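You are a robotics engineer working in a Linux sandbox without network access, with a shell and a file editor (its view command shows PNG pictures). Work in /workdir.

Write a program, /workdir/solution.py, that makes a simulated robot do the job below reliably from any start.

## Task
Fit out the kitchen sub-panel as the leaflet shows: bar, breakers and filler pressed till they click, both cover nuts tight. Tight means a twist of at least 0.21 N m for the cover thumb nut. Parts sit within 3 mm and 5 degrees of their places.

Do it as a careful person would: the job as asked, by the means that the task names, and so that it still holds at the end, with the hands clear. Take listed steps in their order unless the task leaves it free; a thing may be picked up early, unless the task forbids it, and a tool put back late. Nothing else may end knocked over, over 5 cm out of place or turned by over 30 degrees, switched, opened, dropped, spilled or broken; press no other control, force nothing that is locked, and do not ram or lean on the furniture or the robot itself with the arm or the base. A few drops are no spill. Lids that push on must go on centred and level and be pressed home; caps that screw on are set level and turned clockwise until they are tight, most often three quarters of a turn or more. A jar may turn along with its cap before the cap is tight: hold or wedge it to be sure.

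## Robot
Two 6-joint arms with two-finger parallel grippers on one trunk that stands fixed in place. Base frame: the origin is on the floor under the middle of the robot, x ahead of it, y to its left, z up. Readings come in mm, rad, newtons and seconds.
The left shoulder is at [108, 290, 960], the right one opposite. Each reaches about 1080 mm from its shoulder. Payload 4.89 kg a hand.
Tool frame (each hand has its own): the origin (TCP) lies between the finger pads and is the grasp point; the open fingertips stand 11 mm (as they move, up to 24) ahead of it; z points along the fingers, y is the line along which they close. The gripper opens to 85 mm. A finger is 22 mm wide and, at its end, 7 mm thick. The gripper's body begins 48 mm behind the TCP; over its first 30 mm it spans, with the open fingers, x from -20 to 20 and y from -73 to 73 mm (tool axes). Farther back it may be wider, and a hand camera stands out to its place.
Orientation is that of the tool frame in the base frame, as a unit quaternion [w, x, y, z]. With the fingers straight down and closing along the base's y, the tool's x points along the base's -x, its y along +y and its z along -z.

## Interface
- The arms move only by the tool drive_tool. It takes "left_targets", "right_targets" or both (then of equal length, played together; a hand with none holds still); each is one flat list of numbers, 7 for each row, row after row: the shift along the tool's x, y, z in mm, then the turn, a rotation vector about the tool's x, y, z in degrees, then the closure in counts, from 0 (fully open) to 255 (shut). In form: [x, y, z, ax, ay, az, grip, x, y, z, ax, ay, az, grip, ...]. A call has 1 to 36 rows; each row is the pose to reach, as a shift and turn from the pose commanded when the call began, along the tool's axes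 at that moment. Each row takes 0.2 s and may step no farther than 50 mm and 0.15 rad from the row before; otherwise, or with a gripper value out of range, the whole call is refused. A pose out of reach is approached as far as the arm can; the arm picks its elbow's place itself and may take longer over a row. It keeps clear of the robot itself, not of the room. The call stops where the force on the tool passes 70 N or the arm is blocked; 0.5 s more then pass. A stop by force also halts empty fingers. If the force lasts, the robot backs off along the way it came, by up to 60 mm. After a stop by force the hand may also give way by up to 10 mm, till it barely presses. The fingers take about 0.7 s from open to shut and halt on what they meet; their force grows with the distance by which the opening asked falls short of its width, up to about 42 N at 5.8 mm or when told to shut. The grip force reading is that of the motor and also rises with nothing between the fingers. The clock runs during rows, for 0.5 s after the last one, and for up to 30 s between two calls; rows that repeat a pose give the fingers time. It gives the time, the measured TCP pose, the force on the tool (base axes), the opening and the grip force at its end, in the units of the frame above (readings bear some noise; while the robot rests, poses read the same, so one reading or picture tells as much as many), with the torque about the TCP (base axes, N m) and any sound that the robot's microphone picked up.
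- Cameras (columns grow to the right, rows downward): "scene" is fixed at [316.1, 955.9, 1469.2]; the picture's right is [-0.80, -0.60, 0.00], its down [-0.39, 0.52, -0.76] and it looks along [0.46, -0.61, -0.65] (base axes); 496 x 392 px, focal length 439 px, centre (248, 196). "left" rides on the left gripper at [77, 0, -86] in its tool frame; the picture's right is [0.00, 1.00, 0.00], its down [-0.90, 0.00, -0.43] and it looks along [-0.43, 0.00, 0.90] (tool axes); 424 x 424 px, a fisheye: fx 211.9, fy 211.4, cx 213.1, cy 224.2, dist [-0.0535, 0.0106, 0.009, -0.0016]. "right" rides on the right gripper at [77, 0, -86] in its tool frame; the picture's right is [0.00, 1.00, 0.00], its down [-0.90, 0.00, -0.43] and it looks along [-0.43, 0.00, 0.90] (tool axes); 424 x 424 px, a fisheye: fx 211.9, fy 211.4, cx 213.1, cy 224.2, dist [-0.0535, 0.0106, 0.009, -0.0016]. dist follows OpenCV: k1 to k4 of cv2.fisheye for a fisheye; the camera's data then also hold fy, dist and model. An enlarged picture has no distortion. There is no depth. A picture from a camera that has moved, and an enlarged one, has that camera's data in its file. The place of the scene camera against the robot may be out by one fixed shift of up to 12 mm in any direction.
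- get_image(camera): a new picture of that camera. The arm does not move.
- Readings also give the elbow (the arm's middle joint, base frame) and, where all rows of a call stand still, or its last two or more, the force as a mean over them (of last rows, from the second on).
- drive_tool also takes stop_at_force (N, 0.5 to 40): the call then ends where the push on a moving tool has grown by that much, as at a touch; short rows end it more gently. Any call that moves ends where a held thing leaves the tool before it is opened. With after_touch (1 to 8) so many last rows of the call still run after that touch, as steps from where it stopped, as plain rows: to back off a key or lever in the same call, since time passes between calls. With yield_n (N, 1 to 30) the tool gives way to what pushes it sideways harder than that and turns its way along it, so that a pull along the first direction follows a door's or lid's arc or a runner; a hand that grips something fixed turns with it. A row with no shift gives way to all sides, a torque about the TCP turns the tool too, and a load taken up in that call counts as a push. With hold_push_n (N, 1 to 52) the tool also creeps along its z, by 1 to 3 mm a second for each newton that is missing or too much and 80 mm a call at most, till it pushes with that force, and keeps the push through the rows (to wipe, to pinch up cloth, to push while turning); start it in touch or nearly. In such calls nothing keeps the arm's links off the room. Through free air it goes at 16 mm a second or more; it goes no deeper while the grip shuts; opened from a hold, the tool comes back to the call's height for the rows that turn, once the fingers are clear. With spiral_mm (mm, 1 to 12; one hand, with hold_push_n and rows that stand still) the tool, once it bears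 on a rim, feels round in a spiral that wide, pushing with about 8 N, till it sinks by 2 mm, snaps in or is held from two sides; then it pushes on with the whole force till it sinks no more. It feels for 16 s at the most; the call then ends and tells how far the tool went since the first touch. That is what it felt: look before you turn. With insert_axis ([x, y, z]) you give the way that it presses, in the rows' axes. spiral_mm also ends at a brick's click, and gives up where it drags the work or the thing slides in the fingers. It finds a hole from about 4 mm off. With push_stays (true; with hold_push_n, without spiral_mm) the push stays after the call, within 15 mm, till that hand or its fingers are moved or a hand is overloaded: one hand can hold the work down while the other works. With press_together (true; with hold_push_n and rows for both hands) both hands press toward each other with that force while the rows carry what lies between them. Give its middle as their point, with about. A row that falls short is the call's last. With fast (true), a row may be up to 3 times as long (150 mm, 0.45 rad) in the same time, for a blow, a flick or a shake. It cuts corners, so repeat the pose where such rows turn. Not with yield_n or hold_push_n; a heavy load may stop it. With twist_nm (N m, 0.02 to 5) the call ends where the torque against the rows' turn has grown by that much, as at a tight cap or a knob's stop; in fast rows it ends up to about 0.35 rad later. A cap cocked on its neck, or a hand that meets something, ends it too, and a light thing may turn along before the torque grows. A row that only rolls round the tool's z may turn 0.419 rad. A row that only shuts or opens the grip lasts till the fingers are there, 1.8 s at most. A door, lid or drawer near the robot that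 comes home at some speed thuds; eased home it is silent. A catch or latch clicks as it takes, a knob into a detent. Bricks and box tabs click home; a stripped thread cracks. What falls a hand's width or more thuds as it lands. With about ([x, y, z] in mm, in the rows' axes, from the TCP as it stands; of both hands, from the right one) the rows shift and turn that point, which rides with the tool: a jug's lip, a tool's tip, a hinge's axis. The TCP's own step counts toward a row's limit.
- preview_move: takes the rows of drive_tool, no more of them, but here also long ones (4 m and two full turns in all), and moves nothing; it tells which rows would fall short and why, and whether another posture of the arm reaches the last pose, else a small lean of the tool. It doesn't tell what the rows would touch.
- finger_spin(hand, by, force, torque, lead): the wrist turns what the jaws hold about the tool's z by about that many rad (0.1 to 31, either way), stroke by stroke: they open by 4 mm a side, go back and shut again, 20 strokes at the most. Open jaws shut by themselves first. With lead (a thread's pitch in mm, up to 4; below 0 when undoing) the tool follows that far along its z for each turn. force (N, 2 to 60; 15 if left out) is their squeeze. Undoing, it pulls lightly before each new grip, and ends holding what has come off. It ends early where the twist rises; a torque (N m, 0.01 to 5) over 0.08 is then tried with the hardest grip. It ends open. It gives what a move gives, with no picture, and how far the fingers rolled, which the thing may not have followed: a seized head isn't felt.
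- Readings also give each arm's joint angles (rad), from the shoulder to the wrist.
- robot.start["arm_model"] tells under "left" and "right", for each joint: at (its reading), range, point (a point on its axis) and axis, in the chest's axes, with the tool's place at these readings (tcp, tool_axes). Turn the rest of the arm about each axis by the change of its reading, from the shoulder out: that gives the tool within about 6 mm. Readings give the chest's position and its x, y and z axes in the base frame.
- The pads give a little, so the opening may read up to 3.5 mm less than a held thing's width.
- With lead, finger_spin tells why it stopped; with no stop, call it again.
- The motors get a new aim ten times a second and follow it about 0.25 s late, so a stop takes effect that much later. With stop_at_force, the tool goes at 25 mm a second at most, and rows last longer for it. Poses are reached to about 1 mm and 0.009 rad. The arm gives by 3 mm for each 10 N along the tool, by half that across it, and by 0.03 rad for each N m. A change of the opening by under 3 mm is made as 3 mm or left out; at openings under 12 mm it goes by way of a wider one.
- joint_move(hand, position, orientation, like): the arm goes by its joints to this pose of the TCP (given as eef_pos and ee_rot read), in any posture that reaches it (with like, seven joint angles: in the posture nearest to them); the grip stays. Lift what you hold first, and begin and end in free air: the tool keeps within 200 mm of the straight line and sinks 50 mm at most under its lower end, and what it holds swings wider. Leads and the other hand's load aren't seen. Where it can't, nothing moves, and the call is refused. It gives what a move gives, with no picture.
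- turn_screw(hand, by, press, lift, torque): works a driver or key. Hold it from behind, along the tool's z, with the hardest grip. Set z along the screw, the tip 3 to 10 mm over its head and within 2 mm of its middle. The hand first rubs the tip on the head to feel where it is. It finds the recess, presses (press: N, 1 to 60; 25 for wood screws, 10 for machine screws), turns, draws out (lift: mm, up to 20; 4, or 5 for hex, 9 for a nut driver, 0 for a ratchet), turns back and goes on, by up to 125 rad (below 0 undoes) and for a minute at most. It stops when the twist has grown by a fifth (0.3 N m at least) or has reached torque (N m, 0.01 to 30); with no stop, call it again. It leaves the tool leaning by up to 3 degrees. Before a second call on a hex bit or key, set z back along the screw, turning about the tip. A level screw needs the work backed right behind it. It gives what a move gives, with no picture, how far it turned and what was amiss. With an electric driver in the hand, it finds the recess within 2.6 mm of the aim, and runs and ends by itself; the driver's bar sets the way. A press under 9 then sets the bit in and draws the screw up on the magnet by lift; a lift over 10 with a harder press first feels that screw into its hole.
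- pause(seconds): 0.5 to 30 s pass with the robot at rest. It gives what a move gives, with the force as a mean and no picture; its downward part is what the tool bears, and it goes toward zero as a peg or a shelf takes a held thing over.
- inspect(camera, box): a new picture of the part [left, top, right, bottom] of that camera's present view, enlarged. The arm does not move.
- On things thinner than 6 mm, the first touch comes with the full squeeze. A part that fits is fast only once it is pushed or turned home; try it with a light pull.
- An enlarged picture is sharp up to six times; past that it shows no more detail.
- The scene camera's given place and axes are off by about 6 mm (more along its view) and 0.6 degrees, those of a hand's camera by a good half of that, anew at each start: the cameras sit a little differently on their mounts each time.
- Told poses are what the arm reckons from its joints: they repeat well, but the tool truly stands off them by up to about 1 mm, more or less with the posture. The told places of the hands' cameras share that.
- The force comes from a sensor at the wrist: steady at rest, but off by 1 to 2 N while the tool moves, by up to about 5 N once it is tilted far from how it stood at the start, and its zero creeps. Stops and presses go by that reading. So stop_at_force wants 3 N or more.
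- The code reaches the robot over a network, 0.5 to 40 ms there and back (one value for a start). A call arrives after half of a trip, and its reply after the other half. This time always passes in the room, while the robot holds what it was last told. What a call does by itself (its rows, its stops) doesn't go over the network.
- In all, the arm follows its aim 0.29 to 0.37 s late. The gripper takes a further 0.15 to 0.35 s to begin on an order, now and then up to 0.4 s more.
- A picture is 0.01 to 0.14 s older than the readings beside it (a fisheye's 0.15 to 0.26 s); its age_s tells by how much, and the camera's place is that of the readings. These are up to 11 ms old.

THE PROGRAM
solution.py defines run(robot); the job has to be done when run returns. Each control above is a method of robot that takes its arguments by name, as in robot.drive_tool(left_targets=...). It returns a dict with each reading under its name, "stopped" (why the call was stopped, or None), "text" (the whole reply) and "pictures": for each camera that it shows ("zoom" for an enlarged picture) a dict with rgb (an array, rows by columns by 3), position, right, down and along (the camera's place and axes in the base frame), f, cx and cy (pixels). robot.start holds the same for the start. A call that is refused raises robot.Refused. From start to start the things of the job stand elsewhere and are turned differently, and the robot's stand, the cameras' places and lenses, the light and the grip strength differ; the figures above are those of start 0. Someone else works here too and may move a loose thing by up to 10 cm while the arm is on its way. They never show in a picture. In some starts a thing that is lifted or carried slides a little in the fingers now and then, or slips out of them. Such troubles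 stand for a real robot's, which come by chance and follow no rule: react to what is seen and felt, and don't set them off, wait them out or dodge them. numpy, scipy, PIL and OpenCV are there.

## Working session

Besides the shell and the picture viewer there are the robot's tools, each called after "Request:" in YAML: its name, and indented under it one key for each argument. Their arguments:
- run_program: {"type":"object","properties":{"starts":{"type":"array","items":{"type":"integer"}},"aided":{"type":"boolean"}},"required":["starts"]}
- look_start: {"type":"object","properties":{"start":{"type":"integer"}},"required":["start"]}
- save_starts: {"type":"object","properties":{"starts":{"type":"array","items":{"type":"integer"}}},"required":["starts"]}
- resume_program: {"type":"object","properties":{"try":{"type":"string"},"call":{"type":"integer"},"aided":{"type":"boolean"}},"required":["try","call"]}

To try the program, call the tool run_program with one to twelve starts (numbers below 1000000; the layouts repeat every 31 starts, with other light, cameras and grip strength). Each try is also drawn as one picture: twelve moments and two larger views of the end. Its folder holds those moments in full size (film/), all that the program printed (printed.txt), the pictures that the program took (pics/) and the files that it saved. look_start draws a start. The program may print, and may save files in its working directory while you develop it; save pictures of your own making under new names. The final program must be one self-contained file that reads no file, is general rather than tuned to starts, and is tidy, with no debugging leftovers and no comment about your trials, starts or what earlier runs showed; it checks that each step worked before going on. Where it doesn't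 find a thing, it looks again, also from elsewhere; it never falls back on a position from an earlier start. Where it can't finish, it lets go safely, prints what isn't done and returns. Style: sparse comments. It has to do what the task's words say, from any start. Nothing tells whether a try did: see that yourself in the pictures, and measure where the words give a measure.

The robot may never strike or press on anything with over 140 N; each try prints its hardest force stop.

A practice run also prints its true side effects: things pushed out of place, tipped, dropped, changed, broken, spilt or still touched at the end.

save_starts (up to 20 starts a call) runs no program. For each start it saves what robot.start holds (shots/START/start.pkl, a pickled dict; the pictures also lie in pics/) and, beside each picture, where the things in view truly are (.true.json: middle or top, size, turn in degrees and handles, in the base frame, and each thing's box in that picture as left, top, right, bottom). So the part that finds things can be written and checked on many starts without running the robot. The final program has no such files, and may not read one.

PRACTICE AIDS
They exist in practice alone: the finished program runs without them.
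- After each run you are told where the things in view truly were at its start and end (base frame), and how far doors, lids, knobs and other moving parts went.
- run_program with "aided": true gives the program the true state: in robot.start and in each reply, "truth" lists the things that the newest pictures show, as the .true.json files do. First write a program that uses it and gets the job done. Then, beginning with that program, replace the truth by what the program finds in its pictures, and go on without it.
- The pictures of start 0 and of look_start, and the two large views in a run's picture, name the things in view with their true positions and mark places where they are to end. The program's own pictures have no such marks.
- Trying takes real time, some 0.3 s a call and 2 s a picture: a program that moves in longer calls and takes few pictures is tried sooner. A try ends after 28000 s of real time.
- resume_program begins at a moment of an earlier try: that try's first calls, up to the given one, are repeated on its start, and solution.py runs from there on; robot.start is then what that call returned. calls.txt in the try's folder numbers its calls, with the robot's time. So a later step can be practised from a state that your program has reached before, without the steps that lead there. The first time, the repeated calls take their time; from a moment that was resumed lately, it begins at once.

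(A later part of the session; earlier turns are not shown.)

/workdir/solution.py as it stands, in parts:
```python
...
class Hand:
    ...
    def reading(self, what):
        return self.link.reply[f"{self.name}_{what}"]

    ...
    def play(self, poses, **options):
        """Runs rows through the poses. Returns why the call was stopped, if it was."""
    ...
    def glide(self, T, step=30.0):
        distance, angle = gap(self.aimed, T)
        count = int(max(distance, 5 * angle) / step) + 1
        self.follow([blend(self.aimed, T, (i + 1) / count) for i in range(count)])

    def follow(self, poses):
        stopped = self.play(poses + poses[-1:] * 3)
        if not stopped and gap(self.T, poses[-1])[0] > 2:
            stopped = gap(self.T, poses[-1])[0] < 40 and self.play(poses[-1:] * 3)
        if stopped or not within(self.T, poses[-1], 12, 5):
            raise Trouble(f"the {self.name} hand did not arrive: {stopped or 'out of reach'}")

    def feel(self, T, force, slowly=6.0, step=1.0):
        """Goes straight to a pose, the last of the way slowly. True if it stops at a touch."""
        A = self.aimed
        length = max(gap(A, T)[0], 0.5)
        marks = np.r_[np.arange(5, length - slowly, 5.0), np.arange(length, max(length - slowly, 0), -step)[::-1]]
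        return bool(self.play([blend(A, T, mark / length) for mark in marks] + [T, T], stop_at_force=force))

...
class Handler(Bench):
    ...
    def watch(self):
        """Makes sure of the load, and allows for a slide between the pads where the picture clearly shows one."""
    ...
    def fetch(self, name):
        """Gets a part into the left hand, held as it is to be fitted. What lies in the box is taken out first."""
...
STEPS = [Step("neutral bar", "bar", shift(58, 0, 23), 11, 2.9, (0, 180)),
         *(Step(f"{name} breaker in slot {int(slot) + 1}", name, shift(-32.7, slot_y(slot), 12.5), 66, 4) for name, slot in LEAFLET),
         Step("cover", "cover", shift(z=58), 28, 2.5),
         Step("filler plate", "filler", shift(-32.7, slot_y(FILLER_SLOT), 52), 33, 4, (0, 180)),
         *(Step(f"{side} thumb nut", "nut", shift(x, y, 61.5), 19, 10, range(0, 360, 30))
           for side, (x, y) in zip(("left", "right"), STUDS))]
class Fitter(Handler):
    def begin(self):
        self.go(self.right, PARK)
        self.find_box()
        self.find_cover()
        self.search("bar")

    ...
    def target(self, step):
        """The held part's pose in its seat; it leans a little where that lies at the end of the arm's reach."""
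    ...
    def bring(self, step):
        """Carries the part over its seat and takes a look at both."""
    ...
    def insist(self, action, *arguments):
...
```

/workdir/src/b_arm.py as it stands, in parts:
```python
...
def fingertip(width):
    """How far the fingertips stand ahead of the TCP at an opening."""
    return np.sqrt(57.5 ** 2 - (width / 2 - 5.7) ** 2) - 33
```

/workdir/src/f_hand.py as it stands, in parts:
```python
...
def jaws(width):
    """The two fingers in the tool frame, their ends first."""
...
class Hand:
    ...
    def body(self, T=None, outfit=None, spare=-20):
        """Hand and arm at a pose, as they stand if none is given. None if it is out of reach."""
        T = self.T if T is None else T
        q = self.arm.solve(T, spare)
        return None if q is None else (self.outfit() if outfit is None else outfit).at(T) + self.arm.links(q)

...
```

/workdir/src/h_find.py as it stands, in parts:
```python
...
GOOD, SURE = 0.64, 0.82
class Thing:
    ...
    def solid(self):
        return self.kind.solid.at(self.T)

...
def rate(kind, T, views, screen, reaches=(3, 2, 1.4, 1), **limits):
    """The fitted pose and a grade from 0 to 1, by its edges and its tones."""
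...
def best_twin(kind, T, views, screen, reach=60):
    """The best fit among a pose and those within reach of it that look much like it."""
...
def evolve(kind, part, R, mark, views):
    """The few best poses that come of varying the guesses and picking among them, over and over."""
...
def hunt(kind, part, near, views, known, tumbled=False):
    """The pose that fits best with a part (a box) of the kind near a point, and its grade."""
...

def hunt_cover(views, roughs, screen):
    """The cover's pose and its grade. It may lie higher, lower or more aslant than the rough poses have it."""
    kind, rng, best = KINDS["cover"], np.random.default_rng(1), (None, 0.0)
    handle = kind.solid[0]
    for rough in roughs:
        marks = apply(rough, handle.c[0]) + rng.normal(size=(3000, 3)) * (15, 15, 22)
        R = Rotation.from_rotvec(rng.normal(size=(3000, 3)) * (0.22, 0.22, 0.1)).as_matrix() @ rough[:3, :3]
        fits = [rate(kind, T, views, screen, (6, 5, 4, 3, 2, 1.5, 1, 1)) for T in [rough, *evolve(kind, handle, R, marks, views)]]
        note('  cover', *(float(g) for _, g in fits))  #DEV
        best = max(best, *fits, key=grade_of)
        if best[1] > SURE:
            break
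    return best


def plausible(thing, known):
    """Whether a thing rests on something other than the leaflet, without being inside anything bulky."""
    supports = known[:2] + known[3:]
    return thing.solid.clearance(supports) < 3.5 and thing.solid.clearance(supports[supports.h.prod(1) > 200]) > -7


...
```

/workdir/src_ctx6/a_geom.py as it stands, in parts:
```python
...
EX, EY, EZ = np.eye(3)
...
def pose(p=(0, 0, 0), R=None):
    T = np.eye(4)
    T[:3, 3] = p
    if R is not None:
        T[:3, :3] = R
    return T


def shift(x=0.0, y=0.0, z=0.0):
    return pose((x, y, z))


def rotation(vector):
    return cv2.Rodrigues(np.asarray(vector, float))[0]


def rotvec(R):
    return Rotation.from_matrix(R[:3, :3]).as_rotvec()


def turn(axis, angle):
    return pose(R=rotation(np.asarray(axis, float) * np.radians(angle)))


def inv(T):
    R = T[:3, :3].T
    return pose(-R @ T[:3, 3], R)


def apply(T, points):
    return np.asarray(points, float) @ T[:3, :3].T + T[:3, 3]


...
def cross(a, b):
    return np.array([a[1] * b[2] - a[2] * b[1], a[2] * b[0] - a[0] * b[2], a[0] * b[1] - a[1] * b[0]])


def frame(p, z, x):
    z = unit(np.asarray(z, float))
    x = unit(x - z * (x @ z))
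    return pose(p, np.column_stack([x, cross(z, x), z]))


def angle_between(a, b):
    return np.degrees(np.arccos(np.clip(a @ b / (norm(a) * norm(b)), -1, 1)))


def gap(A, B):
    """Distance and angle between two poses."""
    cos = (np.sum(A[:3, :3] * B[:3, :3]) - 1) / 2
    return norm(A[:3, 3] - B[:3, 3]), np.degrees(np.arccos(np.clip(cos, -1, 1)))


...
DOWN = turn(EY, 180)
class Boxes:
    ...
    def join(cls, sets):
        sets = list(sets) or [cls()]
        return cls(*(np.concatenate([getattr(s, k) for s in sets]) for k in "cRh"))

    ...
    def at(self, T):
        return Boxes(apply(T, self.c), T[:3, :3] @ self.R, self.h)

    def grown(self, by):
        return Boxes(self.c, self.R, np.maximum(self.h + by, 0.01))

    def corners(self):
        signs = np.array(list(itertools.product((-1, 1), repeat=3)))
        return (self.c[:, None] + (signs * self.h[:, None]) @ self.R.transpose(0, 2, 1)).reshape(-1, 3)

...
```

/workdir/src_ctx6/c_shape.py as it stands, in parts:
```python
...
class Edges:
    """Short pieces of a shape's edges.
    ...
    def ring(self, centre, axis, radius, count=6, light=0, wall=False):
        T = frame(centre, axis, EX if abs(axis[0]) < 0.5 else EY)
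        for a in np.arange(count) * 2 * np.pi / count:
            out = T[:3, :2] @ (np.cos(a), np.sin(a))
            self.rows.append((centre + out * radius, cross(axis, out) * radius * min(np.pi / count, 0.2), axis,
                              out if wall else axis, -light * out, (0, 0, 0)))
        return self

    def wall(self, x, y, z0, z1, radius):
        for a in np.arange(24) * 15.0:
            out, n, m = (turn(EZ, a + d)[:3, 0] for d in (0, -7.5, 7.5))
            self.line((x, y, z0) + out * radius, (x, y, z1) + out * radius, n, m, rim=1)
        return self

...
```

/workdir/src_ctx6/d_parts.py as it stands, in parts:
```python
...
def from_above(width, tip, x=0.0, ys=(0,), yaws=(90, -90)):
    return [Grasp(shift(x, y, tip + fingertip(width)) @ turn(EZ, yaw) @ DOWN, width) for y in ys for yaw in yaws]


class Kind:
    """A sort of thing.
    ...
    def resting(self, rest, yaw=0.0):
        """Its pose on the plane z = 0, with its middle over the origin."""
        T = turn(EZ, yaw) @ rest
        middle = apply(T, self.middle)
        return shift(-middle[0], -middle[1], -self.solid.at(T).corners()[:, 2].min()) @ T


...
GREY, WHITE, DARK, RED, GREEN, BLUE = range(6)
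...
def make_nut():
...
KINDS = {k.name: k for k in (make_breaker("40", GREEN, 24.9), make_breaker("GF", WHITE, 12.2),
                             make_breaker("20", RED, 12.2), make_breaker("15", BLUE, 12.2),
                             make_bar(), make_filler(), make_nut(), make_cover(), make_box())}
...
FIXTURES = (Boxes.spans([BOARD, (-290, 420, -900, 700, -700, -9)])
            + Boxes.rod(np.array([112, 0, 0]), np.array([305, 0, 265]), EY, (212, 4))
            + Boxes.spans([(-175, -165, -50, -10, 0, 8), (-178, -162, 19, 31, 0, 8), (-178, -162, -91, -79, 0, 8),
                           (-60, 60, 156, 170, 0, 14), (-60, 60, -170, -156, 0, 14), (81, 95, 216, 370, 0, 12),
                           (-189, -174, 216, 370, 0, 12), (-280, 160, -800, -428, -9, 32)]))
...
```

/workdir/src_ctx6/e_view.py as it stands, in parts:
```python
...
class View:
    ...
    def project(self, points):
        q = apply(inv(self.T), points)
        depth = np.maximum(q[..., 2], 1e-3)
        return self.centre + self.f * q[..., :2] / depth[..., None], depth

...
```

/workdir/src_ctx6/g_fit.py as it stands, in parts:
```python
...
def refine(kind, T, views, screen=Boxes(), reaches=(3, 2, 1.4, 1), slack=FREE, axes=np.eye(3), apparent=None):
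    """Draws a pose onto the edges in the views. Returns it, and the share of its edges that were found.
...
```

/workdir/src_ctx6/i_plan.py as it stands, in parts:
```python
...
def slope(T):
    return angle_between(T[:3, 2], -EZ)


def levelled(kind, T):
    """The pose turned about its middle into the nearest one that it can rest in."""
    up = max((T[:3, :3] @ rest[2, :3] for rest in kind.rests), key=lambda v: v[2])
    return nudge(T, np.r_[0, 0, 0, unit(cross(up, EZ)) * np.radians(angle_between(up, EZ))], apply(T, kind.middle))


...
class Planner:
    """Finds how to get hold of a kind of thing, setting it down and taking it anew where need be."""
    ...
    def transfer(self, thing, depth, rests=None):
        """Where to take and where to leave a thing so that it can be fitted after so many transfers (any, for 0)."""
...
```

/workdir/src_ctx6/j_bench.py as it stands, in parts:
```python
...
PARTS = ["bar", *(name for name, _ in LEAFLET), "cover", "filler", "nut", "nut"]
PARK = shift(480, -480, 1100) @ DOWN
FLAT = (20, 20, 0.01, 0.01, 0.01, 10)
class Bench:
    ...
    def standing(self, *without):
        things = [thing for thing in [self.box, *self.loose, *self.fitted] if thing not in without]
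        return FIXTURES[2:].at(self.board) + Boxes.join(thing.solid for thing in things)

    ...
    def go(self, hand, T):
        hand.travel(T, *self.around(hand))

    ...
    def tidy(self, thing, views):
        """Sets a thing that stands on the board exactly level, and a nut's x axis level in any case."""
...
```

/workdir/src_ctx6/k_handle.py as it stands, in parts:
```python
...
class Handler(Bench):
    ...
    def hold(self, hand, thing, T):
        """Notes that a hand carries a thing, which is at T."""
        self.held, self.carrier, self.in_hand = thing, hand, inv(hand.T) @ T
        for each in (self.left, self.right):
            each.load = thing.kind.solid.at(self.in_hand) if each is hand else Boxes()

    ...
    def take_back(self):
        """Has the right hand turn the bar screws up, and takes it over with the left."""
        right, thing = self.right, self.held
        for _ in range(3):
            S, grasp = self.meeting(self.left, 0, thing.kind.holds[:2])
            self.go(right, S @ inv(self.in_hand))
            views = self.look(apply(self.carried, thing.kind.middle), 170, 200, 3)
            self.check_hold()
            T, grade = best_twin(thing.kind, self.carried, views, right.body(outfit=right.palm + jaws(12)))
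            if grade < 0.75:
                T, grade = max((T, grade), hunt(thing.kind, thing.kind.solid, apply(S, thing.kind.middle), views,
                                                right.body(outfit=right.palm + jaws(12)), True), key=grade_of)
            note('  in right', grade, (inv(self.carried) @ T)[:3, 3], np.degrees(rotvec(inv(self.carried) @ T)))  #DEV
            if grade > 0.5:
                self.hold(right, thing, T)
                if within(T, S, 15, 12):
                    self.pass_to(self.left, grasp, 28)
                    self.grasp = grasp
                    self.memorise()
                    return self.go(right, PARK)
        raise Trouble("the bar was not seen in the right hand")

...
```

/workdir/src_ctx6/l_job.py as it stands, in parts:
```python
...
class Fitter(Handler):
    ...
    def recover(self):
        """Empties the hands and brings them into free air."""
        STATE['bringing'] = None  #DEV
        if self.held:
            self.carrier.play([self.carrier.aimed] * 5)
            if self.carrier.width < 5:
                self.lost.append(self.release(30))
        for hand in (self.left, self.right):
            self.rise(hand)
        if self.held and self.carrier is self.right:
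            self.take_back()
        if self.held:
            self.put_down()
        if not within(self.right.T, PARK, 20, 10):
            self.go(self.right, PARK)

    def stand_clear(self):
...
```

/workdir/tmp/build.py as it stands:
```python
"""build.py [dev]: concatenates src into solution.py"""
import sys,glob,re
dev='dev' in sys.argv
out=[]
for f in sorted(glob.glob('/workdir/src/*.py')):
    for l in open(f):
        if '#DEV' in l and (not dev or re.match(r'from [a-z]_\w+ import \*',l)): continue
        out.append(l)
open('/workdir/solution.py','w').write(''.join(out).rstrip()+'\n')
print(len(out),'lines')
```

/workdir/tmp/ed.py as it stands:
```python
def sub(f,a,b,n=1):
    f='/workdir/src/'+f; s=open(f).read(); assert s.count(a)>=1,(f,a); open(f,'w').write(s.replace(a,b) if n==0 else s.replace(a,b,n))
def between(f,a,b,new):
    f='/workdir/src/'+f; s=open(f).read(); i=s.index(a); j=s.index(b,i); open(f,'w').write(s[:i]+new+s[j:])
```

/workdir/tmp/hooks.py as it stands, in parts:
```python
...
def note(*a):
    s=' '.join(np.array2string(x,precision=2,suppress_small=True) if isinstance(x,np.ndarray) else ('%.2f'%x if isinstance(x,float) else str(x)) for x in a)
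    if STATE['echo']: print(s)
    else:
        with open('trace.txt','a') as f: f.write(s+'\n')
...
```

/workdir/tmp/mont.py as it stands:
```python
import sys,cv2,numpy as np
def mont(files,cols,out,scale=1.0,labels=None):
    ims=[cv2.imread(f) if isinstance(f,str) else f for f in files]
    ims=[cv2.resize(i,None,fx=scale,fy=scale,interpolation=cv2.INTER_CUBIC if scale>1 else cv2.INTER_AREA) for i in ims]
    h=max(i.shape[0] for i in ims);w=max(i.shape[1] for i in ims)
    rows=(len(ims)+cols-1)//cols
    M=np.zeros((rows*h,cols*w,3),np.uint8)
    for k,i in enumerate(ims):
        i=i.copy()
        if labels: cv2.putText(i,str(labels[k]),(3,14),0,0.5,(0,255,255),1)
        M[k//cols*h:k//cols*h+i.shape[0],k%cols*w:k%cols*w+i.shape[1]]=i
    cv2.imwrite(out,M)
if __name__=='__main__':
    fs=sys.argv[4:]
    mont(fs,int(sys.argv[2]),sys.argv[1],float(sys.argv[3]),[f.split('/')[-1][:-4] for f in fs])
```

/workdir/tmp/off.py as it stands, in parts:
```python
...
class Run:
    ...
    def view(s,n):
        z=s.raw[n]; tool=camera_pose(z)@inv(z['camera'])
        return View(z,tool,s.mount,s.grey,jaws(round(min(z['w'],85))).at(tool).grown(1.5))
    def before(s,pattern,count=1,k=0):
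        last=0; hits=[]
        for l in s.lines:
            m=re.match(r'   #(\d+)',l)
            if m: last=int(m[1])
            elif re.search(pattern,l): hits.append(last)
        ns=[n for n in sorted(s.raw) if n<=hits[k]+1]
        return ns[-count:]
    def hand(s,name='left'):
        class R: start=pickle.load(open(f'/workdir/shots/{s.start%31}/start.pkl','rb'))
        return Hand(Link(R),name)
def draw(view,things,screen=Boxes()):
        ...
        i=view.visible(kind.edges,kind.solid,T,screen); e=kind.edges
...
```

View /workdir/tmp/m.png

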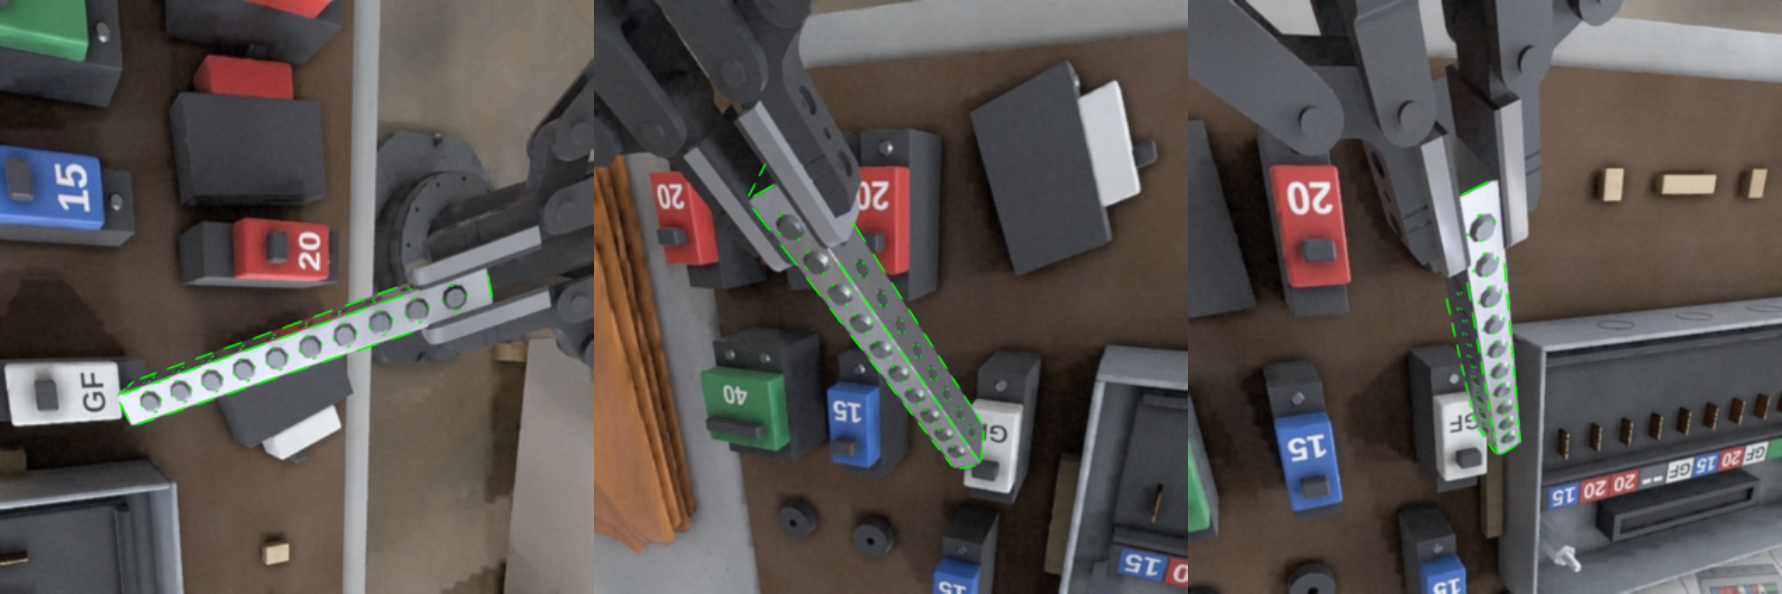

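```bash
cd /workdir && cat > tmp/e1.py <<'E'
from ed import *
between('h_find.py','def hunt_cover','def plausible','''def hunt_near(kind, rough, views, screen, shifts, turns, reaches=(3, 2, 1.4, 1)):
    """The best fit round a rough pose, which is off by about so many mm along, and rad about, the axes."""
    rng, part = np.random.default_rng(1), kind.solid[0]
    marks = apply(rough, part.c[0]) + rng.normal(size=(3000, 3)) * shifts
    R = Rotation.from_rotvec(rng.normal(size=(3000, 3)) * turns).as_matrix() @ rough[:3, :3]
    return max((rate(kind, T, views, screen, reaches) for T in [rough, *evolve(kind, part, R, marks, views)]), key=grade_of)


def hunt_cover(views, roughs, screen):
    """The cover's pose and its grade. It may lie higher, lower or more aslant than the rough poses have it."""
    best = (None, 0.0)
    for rough in roughs:
        if best[1] < SURE:
            fit = hunt_near(KINDS["cover"], rough, views, screen, (15, 15, 22), (0.22, 0.22, 0.1), (6, 5, 4, 3, 2, 1.5, 1, 1))
            best = max(best, fit, key=grade_of)
    return best


''')
between('k_handle.py','            T, grade = best_twin(thing.kind, self.carried','                self.hold(right, thing, T)','''            screen, grade = right.body(outfit=right.palm + jaws(12)), 0
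            for spread in (1, 4):
                if grade < SURE:
                    T, _ = hunt_near(thing.kind, self.carried, views, screen, 3 * spread, 0.06 * spread)
                    T, grade = best_twin(thing.kind, T, views, screen, 15)
            note('  in right', grade, (inv(self.carried) @ T)[:3, 3], np.degrees(rotvec(inv(self.carried) @ T)))  #DEV
            if grade > 0.7 and abs(apply(inv(T), right.T[:3, 3])[1]) > 50:
''')
sub('l_job.py','''        if self.held and self.carrier is self.right:
            self.take_back()
        if self.held:
''','''        if self.held and self.carrier is self.right:
            with contextlib.suppress(Trouble):
                self.take_back()
        if self.held and self.carrier is self.right:
            self.go(self.left, ASIDE)
        if self.held:
''')
sub('j_bench.py','PARK = shift(480, -480, 1100) @ DOWN','PARK, ASIDE = shift(480, -480, 1100) @ DOWN, shift(570, 520, 1100) @ DOWN')
E
cd tmp && python3 e1.py && cat > t12.py <<'E'
from off import *
import glob,time
kind=KINDS['bar']; rng=np.random.default_rng(0)
for name in ['025_start73','023_start3','023_start1','025_start63','023_start18','023_start5']:
    r=Run(name); right=r.hand('right')
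    try: ns=r.before('in right',3)
    except IndexError: continue
    views=[r.view(n) for n in ns]
    fits=[]
    for (x,y),h,pitch,sw in itertools.product([(-120,-220)],(140,),(30,15),(0,-20,20)):
        point=apply(r.box,(x,y,h)); back=right.arm.base-point
        S=pose(point) @ turn(EZ, np.degrees(np.arctan2(-back[0], back[1]))+sw) @ turn(EX, pitch) @ shift(z=-10)
        G=shift(z=10)@ frame((0, 43 + fingertip(12), 0), -EY, EZ)
        scr=(right.palm+jaws(12)).at(S@G)
        fits.append((*hunt_near(kind,S,views,scr,3,.06),scr))
    T0,g,scr=max(fits,key=grade_of); print(name,round(g,2),apply(inv(T0),(T0@G)[:3,3]))
    out=[]
    for size in (1,1,1,1,3,3,3,3):
        P=T0@G@pose(rng.normal(size=3)*2*size*(1,.5,.7),rotation(np.radians(rng.normal(size=3)*size*(1,3,1))))@inv(G)
        t=time.time(); grade=0
        for spread in (1,4):
            if grade<SURE:
                T,_=hunt_near(kind,P,views,scr,3*spread,.06*spread); T,grade=best_twin(kind,T,views,scr,15)
        out.append('%.0f/%.0f->%.1f/%.0f g%.2f %.0fs'%(*gap(P,T0),*gap(T,T0),grade,time.time()-t))
    print('  ',' | '.join(out))
E
python3 t12.py
```

```text
025_start73 0.84 [-2.84217094e-14  6.74992174e+01  1.00000000e+01]
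   2/2->0.3/1 g0.86 1s | 3/2->0.3/1 g0.86 1s | 7/2->0.5/2 g0.86 1s | 2/2->0.2/0 g0.84 1s | 5/5->0.3/1 g0.86 1s | 5/3->0.2/1 g0.86 1s | 18/13->0.3/1 g0.85 1s | 24/14->0.3/1 g0.86 2s
023_start3 0.93 [ 0.         67.49921739 10.        ]
   4/1->0.0/0 g0.93 1s | 7/4->0.0/0 g0.93 1s | 3/1->0.0/0 g0.93 1s | 5/2->0.0/0 g0.93 1s | 7/8->0.0/0 g0.93 1s | 10/5->0.0/0 g0.93 1s | 16/9->0.0/0 g0.93 1s | 7/4->0.0/0 g0.93 1s
023_start1 0.94 [1.42108547e-14 6.74992174e+01 1.00000000e+01]
   3/2->0.0/0 g0.94 1s | 3/3->0.0/0 g0.94 1s | 5/0->0.0/0 g0.94 1s | 5/3->0.0/0 g0.94 1s | 9/5->0.0/0 g0.94 1s | 20/10->0.0/0 g0.94 1s | 17/13->0.0/0 g0.94 1s | 11/4->0.0/0 g0.94 1s
025_start63 0.9 [ 0.         67.49921739 10.        ]
   4/3->0.1/0 g0.89 1s | 2/2->0.1/0 g0.89 1s | 4/3->0.1/0 g0.89 1s | 3/2->0.1/0 g0.89 1s | 21/8->0.3/1 g0.89 1s | 21/18->0.1/0 g0.89 1s | 7/4->0.1/0 g0.89 1s | 24/18->0.1/0 g0.89 3s
023_start18 0.91 [-1.13686838e-13  6.74992174e+01  1.00000000e+01]
   3/4->0.1/0 g0.91 1s | 7/5->0.1/0 g0.91 1s | 1/2->0.1/0 g0.91 1s | 2/1->0.0/0 g0.91 1s | 12/11->0.1/0 g0.91 1s | 7/10->0.1/0 g0.91 1s | 10/13->0.1/0 g0.91 1s | 43/28->12.0/0 g0.87 3s
023_start5 0.86 [-4.26325641e-14  6.74992174e+01  1.00000000e+01]
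   9/5->0.0/0 g0.87 1s | 4/1->0.0/0 g0.87 1s | 2/2->0.0/0 g0.87 1s | 6/3->0.0/0 g0.87 1s | 16/13->0.0/0 g0.87 2s | 12/10->0.0/0 g0.87 1s | 10/6->0.0/0 g0.87 1s | 20/10->0.0/0 g0.87 2s
```

```bash
cd /workdir && grep -n -A42 "MOVE nut \[ -99.62 -325.42" runs/025_start72/trace.txt | cut -c1-150 | grep -v "drive l[0-9]* t[0-9]*  .*w 85" ; cd tmp; cat > t12.py <<'E'
from off import *
r=Run('025_start72')
ns=r.before(r'MOVE nut \[ -99.62',1)+[n for n in r.before(r'MOVE nut \[ -98.21',5)]+r.before(r'MOVE nut \[-100.02',4)[:1]+r.before(r'MOVE nut \[-100.02',1)
print(ns)
mont([draw(r.view(n),[]) for n in ns],4,'/workdir/tmp/m.png',0.8)
E
python3 t12.py
```

```text
728:MOVE nut [ -99.62 -325.42    7.78] tilt 179.52 w 26.80 40 slope 44.52  [-100.   -325.     13.58] 90.00
729-   #675 drive l36 t1906  [754.2, 49.1, 894.1] F [0.9, -0.6, -0.4] w 84.80 0.10  
730-   #676 drive l11 t1908  [764.5, 37.8, 819.0] F [0.4, -1.3, -0.8] w 84.80 0.00  
731-  hover 0.77 1.38 0.03
732-   #678 drive l1 t1910  [764.5, 37.9, 819.1] F [0.6, -1.0, -1.0] w 40.00 0.10  
733-   #679 drive l14 t1913 {'stop_at_force': 6} [764.6, 37.5, 780.0] F [0.7, -0.9, -0.4] w 40.00 0.10  
734-   #680 drive l1 t1915  [764.6, 37.5, 778.9] F [0.8, -0.7, -0.5] w 28.10 58.50  
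735-shut 28.10 26.80
736-  sight nut 0.75 [ 0.25 -0.01 -0.19]
737-   #682 drive l7 t1917  [763.7, 37.5, 819.1] F [0.5, -1.0, -1.0] w 28.10 58.80  
738-   #683 drive l36 t1925  [751.4, 49.1, 871.6] F [1.3, -0.4, 1.0] w 28.10 58.80  
739-   #684 drive l5 t1926  [751.4, 48.9, 871.5] F [1.5, -0.3, 1.2] w 28.10 59.10  
740-  watch 0.74
741-   #686 drive l24 t1932 {'stop_at_force': 4} [751.9, 48.8, 783.1] F [1.6, 0.4, 1.6] w 28.10 58.70  
742-   #687 drive l8 t1934 {'stop_at_force': 3} [752.0, 48.9, 782.7] F [1.5, 0.5, 2.2] w 28.10 58.60 STOP stopped in row 4 (left hand): force got 
743-   #688 drive l1 t1935  [752.0, 48.9, 782.7] F [1.4, 0.3, 1.9] w 40.30 0.00  
744-   #689 drive l11 t1938  [751.5, 48.7, 871.8] F [1.1, -0.2, 0.9] w 40.30 0.00  
748-  recheck nut 0.78 19.83 176.39 *
749-MOVE nut [ -98.21 -327.82    8.05] tilt 86.01 w 26.80 40 slope 41.01  [-100. -325.    8.] 0.00
751-  hover 0.68 2.47 0.23
752-   #697 drive l1 t1955  [753.9, 46.0, 869.9] F [1.6, 0.0, 1.4] w 40.30 0.00  
753-   #698 drive l24 t1961 {'stop_at_force': 6} [753.4, 45.6, 779.7] F [1.3, -0.4, 1.7] w 40.30 0.10  
754-   #699 drive l1 t1962  [753.4, 45.6, 779.9] F [1.1, -0.2, 1.9] w 26.00 58.80  
755-shut 26.00 26.80
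756-  sight nut 0.41 [ 1.98 -0.   -1.74]
757-   #701 drive l11 t1965  [753.6, 45.8, 869.7] F [1.1, -0.2, 1.1] w 26.00 59.10  
758-   #702 drive l27 t1971  [736.3, 39.9, 870.3] F [0.5, 0.1, 1.5] w 26.00 58.90  
759-  watch 0.17
760-SLIDE nut 0.55 [ 2.75 -0.   -5.12] 4.56 down [0.71 0.   0.71]
761-   #704 drive l4 t1973  [743.5, 35.6, 869.9] F [0.6, 0.3, 1.4] w 26.00 58.50  
762-   #705 drive l24 t1978 {'stop_at_force': 4} [743.3, 35.2, 780.4] F [1.5, 0.5, 1.5] w 26.00 58.70  
763-   #706 drive l7 t1980 {'stop_at_force': 3} [743.5, 35.3, 779.5] F [1.5, 0.7, 2.4] w 26.00 58.60 STOP stopped in row 5 (left hand): force got 
764-   #707 drive l1 t1981  [743.5, 35.3, 779.5] F [1.3, 0.3, 1.9] w 39.50 0.20  
765-   #708 drive l11 t1984  [742.8, 35.4, 869.1] F [0.6, 0.5, 1.4] w 39.50 0.00  
769-  recheck nut 0.90 15.28 179.99 *
770-MOVE nut [-100.02 -326.24    7.23] tilt 179.33 w 26.80 40 slope 0.67  [-100. -325.    8.] 180.00
[674, 677, 681, 685, 692, 694, 700, 713]
```

View /workdir/tmp/m.png

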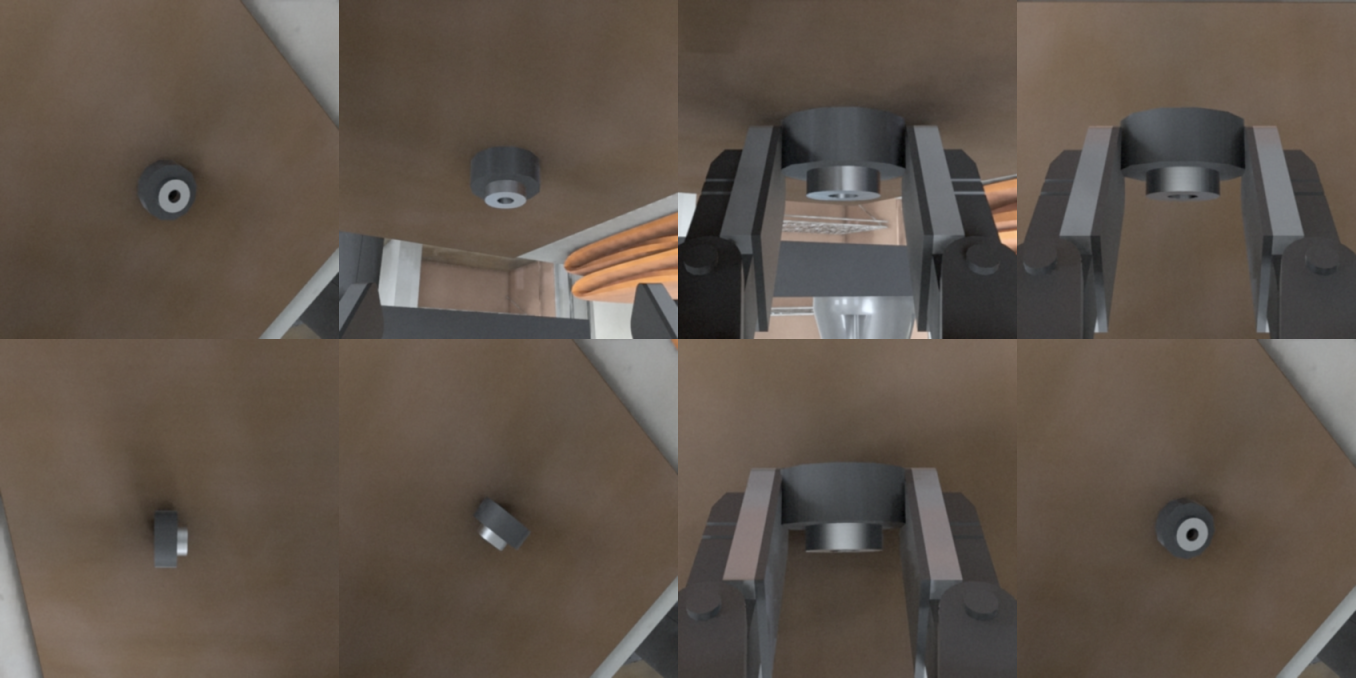

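```bash
cd /workdir/tmp && cat > t12.py <<'E'
from off import *
r=Run('025_start72')
def mk(z1,rb,top=16,R=13.5):
    edges = Edges().wall(0, 0, z1, top, R).wall(0,0,0,z1,rb)
    edges.ring(top * EZ, EZ, R-.1, 14, wall=True).ring(z1 * EZ, -EZ, R-.1, 14, wall=True)
    edges.ring(top * EZ, EZ, 3.2, 6, -1).ring(0 * EZ, -EZ, rb, 10, wall=True).ring(0*EZ,-EZ,3.2,6,-1)
    spans = [(-13, 13, -4, 4, z1, top), (-4, 4, -13, 13, z1, top), (-9.6, 9.6, -9.6, 9.6, z1, top), (-6, 6, -6, 6, 0, z1)]
    return Kind("nut", spans, edges, [(spans[2], DARK)], [], [EZ, EY, -EY, -EZ],[shift(z=top+z1) @ turn(EX, 180)])
known=FIXTURES[:2].at(r.box)
ims=[]
for ns in ([692,694],[672,674,677]):
    views=[r.view(n) for n in ns]
    k=mk(5,7.8)
    near=apply(r.box,(-99,-326,11))
    T,g=hunt(k,k.marks[0][0],near,views,known,True); print(g,apply(inv(r.box)@T,k.middle),angle_between(T[:3,2],EZ))
    res=[]
    for z1,rb,top in itertools.product((4,4.5,5,5.5,6,6.5),(7,7.5,8,8.5),(15.5,16,16.5,17,18)):
        k2=mk(z1,rb,top); P,s=refine(k2,T,views,reaches=(2,1.5,1,1,.8)); res.append((round(s,3),z1,rb,top,apply(inv(r.box)@P,k2.middle)[2].round(1)))
    print(sorted(res)[::-1][:8])
    k2=mk(*sorted(res)[-1][1:4]); P,_=refine(k2,T,views)
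    for v in views:
        u=v.project(apply(P,k2.middle))[0].astype(int)
        ims.append(cv2.resize(draw(v,[(k2,P)])[u[1]-60:u[1]+60,u[0]-60:u[0]+60],None,fx=3,fy=3,interpolation=cv2.INTER_CUBIC))
mont(ims,5,'/workdir/tmp/m.png',1)
E
python3 t12.py
```

```text
0.9519270879718269 [ -94.8285909  -324.05189872   13.56812616] 89.95168602573857
[(np.float64(0.946), 5, 8, 16, np.float64(13.4)), (np.float64(0.935), 5, 8.5, 16, np.float64(13.9)), (np.float64(0.93), 5, 7.5, 16, np.float64(13.7)), (np.float64(0.911), 5.5, 8, 16.5, np.float64(13.3)), (np.float64(0.909), 5, 7, 16, np.float64(13.9)), (np.float64(0.902), 5.5, 7.5, 16.5, np.float64(13.5)), (np.float64(0.896), 5, 8, 16.5, np.float64(13.3)), (np.float64(0.891), 5.5, 7, 16.5, np.float64(13.6))]
0.7442046337340066 [ -99.73208347 -325.17638375    8.3732753 ] 179.4500925600968
[(np.float64(0.764), 5, 8, 17, np.float64(7.9)), (np.float64(0.755), 5.5, 8, 17, np.float64(8.0)), (np.float64(0.749), 5.5, 8, 16, np.float64(8.4)), (np.float64(0.749), 5, 8, 16, np.float64(8.3)), (np.float64(0.748), 5, 8, 16.5, np.float64(8.1)), (np.float64(0.747), 4.5, 8, 16.5, np.float64(8.0)), (np.float64(0.746), 5.5, 8, 16.5, np.float64(8.2)), (np.float64(0.737), 5, 8, 15.5, np.float64(8.5))]
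```

View /workdir/tmp/m.png

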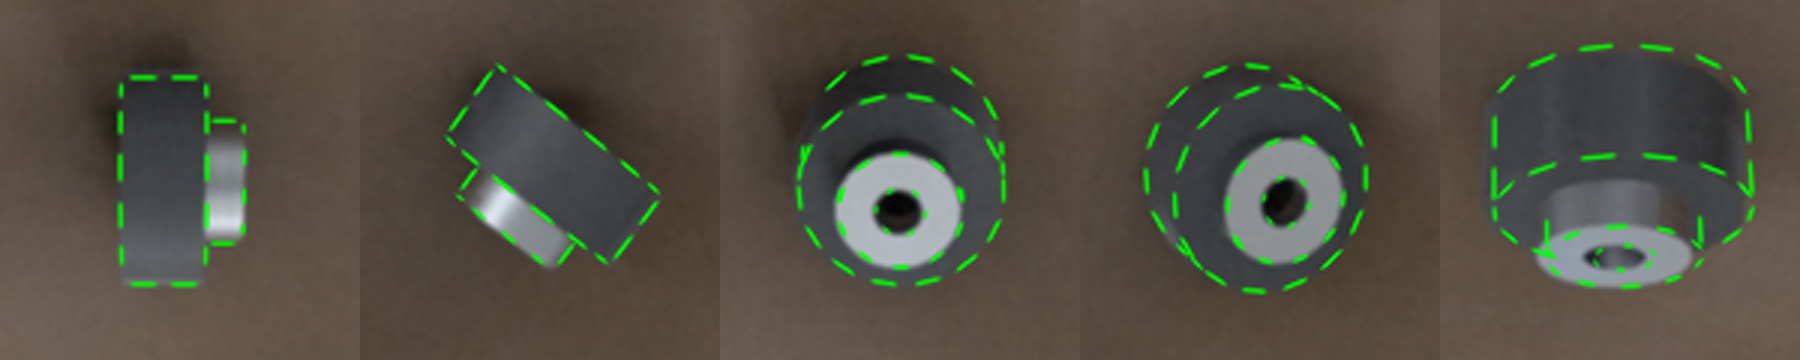

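```bash
cd /workdir && cat > tmp/e1.py <<'E'
from ed import *
between('d_parts.py','def make_nut','def make_cover','''def make_nut():
    edges = Edges().wall(0, 0, 5, 16, 13.5).wall(0, 0, 0, 5, 8)
    edges.ring(16 * EZ, EZ, 13.4, 14, wall=True).ring(5 * EZ, -EZ, 13.4, 14, wall=True).ring(0 * EZ, -EZ, 8, 10, wall=True)
    edges.ring(16 * EZ, EZ, 3.2, 6, -1).ring(0 * EZ, -EZ, 3.2, 6, -1)
    spans = [(-13, 13, -4, 4, 5, 16), (-4, 4, -13, 13, 5, 16), (-9.6, 9.6, -9.6, 9.6, 5, 16), (-6, 6, -6, 6, 0, 5)]
    return Kind("nut", spans, edges, [(spans[2], DARK)], [(0, (-13.4, 13.4, -4, 4, 4, 16))], [EZ, EY, -EY, -EZ],
                [shift(z=21) @ turn(EX, 180)], from_above(26.8, 5, yaws=range(0, 360, 30)))


''')
between('j_bench.py','    def tidy','    def recheck','''    def tidy(self, thing, views):
        """Sets a thing that rests on the board exactly level, and a nut's x axis level in any case."""
        kind = thing.kind
        if kind.name == "nut":
            thing.T = frame(thing.T[:3, 3], thing.T[:3, 2], cross(EZ + 0.01 * EX, thing.T[:3, 2]) if thing.tilt % 173 > 7 else EX)
        level = levelled(kind, thing.T)
        above = kind.solid.at(level).corners()[:, 2].min() - self.board[2, 3]
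        if gap(level, thing.T)[1] < (7 if kind.name == "nut" else 2.5) and -2 < above < (2 if thing.tilt < 7 else 1.2):
            thing.T = refine(kind, shift(z=-above) @ level, views, self.standing(thing).grown(-1), (1.4, 1, 1), FLAT)[0]

''')
E
cd tmp && python3 e1.py; sed -n '/^def frame/,/^def /p' ../src/a_geom.py; cat reg.py | head -40
```

```text
def frame(p, z, x):
    z = unit(np.asarray(z, float))
    x = unit(x - z * (x @ z))
    return pose(p, np.column_stack([x, cross(z, x), z]))


def angle_between(a, b):
"""regression of the first survey: reg.py run..."""
from off import *
import time
hooks.STATE['echo']=False
hooks.note=lambda *a:None
import h_find; h_find.note=lambda *a:None
num=lambda l:[float(x) for x in re.findall(r'-?\d+\.?\d*',l[l.index('['):])]
for name in sys.argv[1:]:
    r=Run(name); i0=next(i for i,l in enumerate(r.lines) if l.startswith('STEP'))
    old=[(l.split()[1],np.array(num(l)[:3]),num(l)[3]) for l in r.lines[:i0] if l.startswith('found')]
    c=num([l for l in r.lines if l.startswith('cover [')][0]); cover=Thing(KINDS['cover'],pose(apply(r.box,c[:3]))@turn(EZ,c[3]))
    V=[r.view(n) for n in r.before('^  hunt',18,0)]
    known=FIXTURES.at(r.box)+Thing(KINDS['box'],r.box).solid+cover.solid
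    pts=apply(r.box,np.array(list(itertools.product(np.arange(-270,230,6),np.arange(-430,200,6),(4,12,20,28,52)))))
    t=time.time(); found=recognise([p for p in PARTS if p!='cover'],V,pts,known)
    new=[(f.kind.name,apply(inv(r.box),f.middle),f.tilt) for f in found]
    same=lambda a,b:a[0]==b[0] and norm(a[1]-b[1])<3 and abs(a[2]-b[2])<12
    f=lambda L,M:[(a[0],a[1].round().tolist(),round(a[2])) for a in L if not any(same(a,b) for b in M)]
    print(name,len(old),len(new),'%.0fs'%(time.time()-t),'only old',f(old,new),'only new',f(new,old),flush=True)
```

```bash
cd /workdir && cat > tmp/e1.py <<'E'
from ed import *
sub('j_bench.py','thing.T[:3, 2]) if thing.tilt % 173 > 7 else EX)','thing.T[:3, 2]))')
E
cd tmp && python3 e1.py; cat > t12.py <<'E'
from off import *
r=Run('025_start72'); k=KINDS['nut']
known=FIXTURES[:2].at(r.box)
for ns in ([692,694],[672,674]):
    views=[r.view(n) for n in ns]
    T,g=hunt(k,k.marks[0][0],apply(r.box,(-99,-326,11)),views,known,True)
    print(g,angle_between(T[:3,2],EZ),'flipped',rate(k,T@k.twins[0],views,known.grown(-1))[1])
h=r.hand()
others=FIXTURES[2:].at(r.box)+Thing(KINDS['box'],r.box).solid
import time
for (x,y),yaw,dz in itertools.product([(-100,-325),(-160,-100),(-160,150),(50,-290)],(0,7,13),(0,)):
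    t=time.time(); th=Thing(k,r.box@shift(x,y,dz)@k.resting(k.rests[3],yaw)); out=[]
    for m in (3,.5):
        mv=Planner(h,k,r.box,others,m).transfer(th,2); out.append(mv and (round(slope(mv[0].T)),round(mv[1].thing.tilt)))
    print(x,y,yaw,out,'%.0fs'%(time.time()-t))
E
python3 t12.py; ls ../runs | grep -i "start\(22\|23\|53\|54\)$"
```

```text
0.9498939990499438 89.79680232916428 flipped 0.8304417488240226
0.8468740991753977 179.66696297808585 flipped 0.6993932592686589
-100 -325 0 [(45, 90), (45, 90)] 2s
-100 -325 7 [(45, 90), (45, 90)] 3s
-100 -325 13 [(45, 90), (45, 90)] 2s
-160 -100 0 [None, (45, 90)] 9s
-160 -100 7 [None, (45, 90)] 7s
-160 -100 13 [None, (45, 90)] 8s
-160 150 0 [(45, 90), (45, 90)] 3s
-160 150 7 [(45, 90), (45, 90)] 3s
-160 150 13 [(45, 90), (45, 90)] 3s
50 -290 0 [(45, 90), (45, 90)] 1s
50 -290 7 [(45, 90), (45, 90)] 2s
50 -290 13 [(45, 90), (45, 90)] 2s
011_start22
012_start53
012_start54
020_start22
021_start23
023_start23
```

```bash
cd /workdir && python3 tmp/build.py dev && cat >> solution.py <<'E'


def run(robot):
    f = Fitter(robot); f.begin(); f.insist(f.install, STEPS[9])
    step = STEPS[12]; f.fetch("nut"); f.bring(step); hand = f.left
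    for method in ("press15", "press25", "spiral"):
        for dx, dy in ((1.5, 0), (0, -2.5), (-2, 2), (3.5, 1.5), (-1.5, -1.5)):
            seat = f.target(step); goal = shift(dx, dy) @ seat @ inv(f.in_hand); above = shift(z=19) @ goal
            hand.follow([shift(-3, 2) @ above]); hand.glide(above, 15)
            hand.feel(shift(z=-3) @ goal, 5, 22)
            a = (f.carried - seat)[:3, 3]; text = ''
            if a[2] > 9:
                if method == "spiral":
                    hand.play([hand.aimed] * 3, hold_push_n=12, spiral_mm=5); text = [l for l in f.link.reply['text'].split('\n') if 'spiral' in l or 'felt' in l or 'sank' in l]
                else:
                    hand.feel(shift(z=-15) @ hand.aimed, int(method[5:]), 15)
            note('EXP', method, dx, dy, a, (f.carried - seat)[:3, 3], np.array(hand.reading('force')), text)
            hand.glide(shift(z=12) @ hand.T, 8); f.watch()
E
```

```text
2105 lines
```

Request:
run_program:
  starts: [1,4]

```text
start 1: the program crashed; ended at 272 s after 113 calls; force stops 0; side effects: sp nut0 is still touched; picture: runs/026_start1/film.png
truly, at the start (base frame, mm): sub-panel box middle [844.0, 349.0, 791.0], turned -90.0 degrees; sub-panel cover middle [800.0, 643.0, 780.0], turned 0.0 degrees; forty amp breaker middle [791.0, -5.0, 788.0], turned -90.0 degrees; ground fault breaker middle [640.0, 200.0, 766.0], turned 173.0 degrees; twenty amp breaker middle [687.0, 30.0, 788.0], turned -90.0 degrees; fifteen amp breaker middle [792.0, 70.0, 788.0], turned -90.0 degrees; ground fault breaker middle [793.0, 150.0, 788.0], turned -90.0 degrees; twenty amp breaker middle [670.0, 84.0, 766.0], turned 84.0 degrees; twenty amp breaker middle [686.0, -27.0, 788.0], turned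 -90.0 degrees; fifteen amp breaker middle [898.0, 134.0, 788.0], turned -90.0 degrees; neutral bar middle [655.0, 367.0, 765.0], turned -59.0 degrees; cover thumb nut middle [690.0, 204.0, 762.0], turned 14.0 degrees; filler plate middle [658.0, 484.0, 766.0], turned -119.0 degrees; cover thumb nut middle [995.0, -8.0, 762.0], turned 62.0 degrees; folded orange t-shirt middle [804.0, -231.0, 774.0], turned -89.0 degrees; folded orange t-shirt middle [813.0, -228.0, 754.0], turned -91.0 degrees
truly, at the end (base frame, mm): sub-panel box middle [844.0, 349.0, 791.0], turned -90.0 degrees; sub-panel cover middle [844.0, 349.0, 826.0], turned -91.0 degrees; forty amp breaker middle [791.0, -5.0, 788.0], turned -90.0 degrees; ground fault breaker middle [640.0, 200.0, 766.0], turned 173.0 degrees; twenty amp breaker middle [687.0, 30.0, 788.0], turned -90.0 degrees; fifteen amp breaker middle [792.0, 70.0, 788.0], turned -90.0 degrees; ground fault breaker middle [793.0, 150.0, 788.0], turned -90.0 degrees; twenty amp breaker middle [670.0, 84.0, 766.0], turned 83.0 degrees; twenty amp breaker middle [686.0, -27.0, 788.0], turned -90.0 degrees; fifteen amp breaker middle [898.0, 134.0, 788.0], turned -90.0 degrees; neutral bar middle [655.0, 367.0, 765.0], turned -59.0 degrees; cover thumb nut middle [890.0, 217.0, 844.0], turned 27.0 degrees; filler plate middle [658.0, 484.0, 766.0], turned -115.0 degrees; panel layout board middle [887.0, 349.0, 755.0], turned -90.0 degrees; sub-panel leaflet middle [1050.0, 347.0, 887.0], turned -90.0 degrees
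Traceback (most recent call last):
  File "solution.py", line 2114, in run
    hand.follow([shift(-3, 2) @ above]); hand.glide(above, 15)
    ~~~~~~~~~~~^^^^^^^^^^^^^^^^^^^^^^^^
  File "solution.py", line 730, in follow
    stopped = self.play(poses + poses[-1:] * 3)
  File "solution.py", line 711, in play
    stopped = self.link.call("drive_tool", **{self.name + "_targets": np.ravel(rows).tolist()}, **options)["stopped"]
              ~~~~~~~~~~~~~~^^^^^^^^^^^^^^^^^^^^^^^^^^^^^^^^^^^^^^^^^^^^^^^^^^^^^^^^^^^^^^^^^^^^^^^^^^^^^^
  File "solution.py", line 625, in call
    raise Trouble(f"{control} was refused: {refusal}") from None
<run_path>.Trouble: drive_tool was refused: row 1 steps farther than a row can; nothing moved

start 4: the program ran to its end; ended at 495 s after 215 calls; force stops 0; side effects: sp nut1 is still touched; picture: runs/026_start4/film.png
truly, at the start (base frame, mm): sub-panel box middle [854.0, 367.0, 791.0], turned -89.0 degrees; sub-panel cover middle [805.0, 659.0, 780.0], turned 1.0 degrees; forty amp breaker middle [808.0, 11.0, 788.0], turned -89.0 degrees; ground fault breaker middle [653.0, 196.0, 766.0], turned 105.0 degrees; twenty amp breaker middle [702.0, 45.0, 788.0], turned -89.0 degrees; fifteen amp breaker middle [807.0, 86.0, 788.0], turned -89.0 degrees; ground fault breaker middle [806.0, 166.0, 788.0], turned -89.0 degrees; twenty amp breaker middle [727.0, 122.0, 766.0], turned 22.0 degrees; twenty amp breaker middle [657.0, 4.0, 766.0], turned -175.0 degrees; fifteen amp breaker middle [911.0, 152.0, 788.0], turned -89.0 degrees; neutral bar middle [691.0, 326.0, 768.0], turned -40.0 degrees; cover thumb nut middle [1010.0, 31.0, 762.0], turned 8.0 degrees; filler plate middle [682.0, 494.0, 766.0],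 turned 131.0 degrees; cover thumb nut middle [661.0, 149.0, 762.0], turned -36.0 degrees; folded orange t-shirt middle [804.0, -231.0, 774.0], turned -89.0 degrees
truly, at the end (base frame, mm): sub-panel box middle [867.0, 358.0, 797.0], turned -87.0 degrees; sub-panel cover middle [868.0, 360.0, 832.0], turned -87.0 degrees; forty amp breaker middle [808.0, 11.0, 788.0], turned -89.0 degrees; ground fault breaker middle [654.0, 196.0, 766.0], turned 103.0 degrees; twenty amp breaker middle [703.0, 45.0, 788.0], turned -89.0 degrees; fifteen amp breaker middle [807.0, 86.0, 788.0], turned -89.0 degrees; ground fault breaker middle [807.0, 166.0, 788.0], turned -89.0 degrees; twenty amp breaker middle [727.0, 122.0, 766.0], turned 20.0 degrees; twenty amp breaker middle [657.0, 4.0, 766.0], turned -174.0 degrees; fifteen amp breaker middle [912.0, 152.0, 788.0], turned -89.0 degrees; neutral bar middle [693.0, 326.0, 768.0], turned -40.0 degrees; filler plate middle [683.0, 494.0, 766.0], turned 85.0 degrees; cover thumb nut middle [904.0, 237.0, 849.0], turned 67.0 degrees; panel layout board middle [897.0, 367.0, 755.0], turned -89.0 degrees; sub-panel leaflet middle [1061.0, 369.0, 887.0], turned -89.0 degrees
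```

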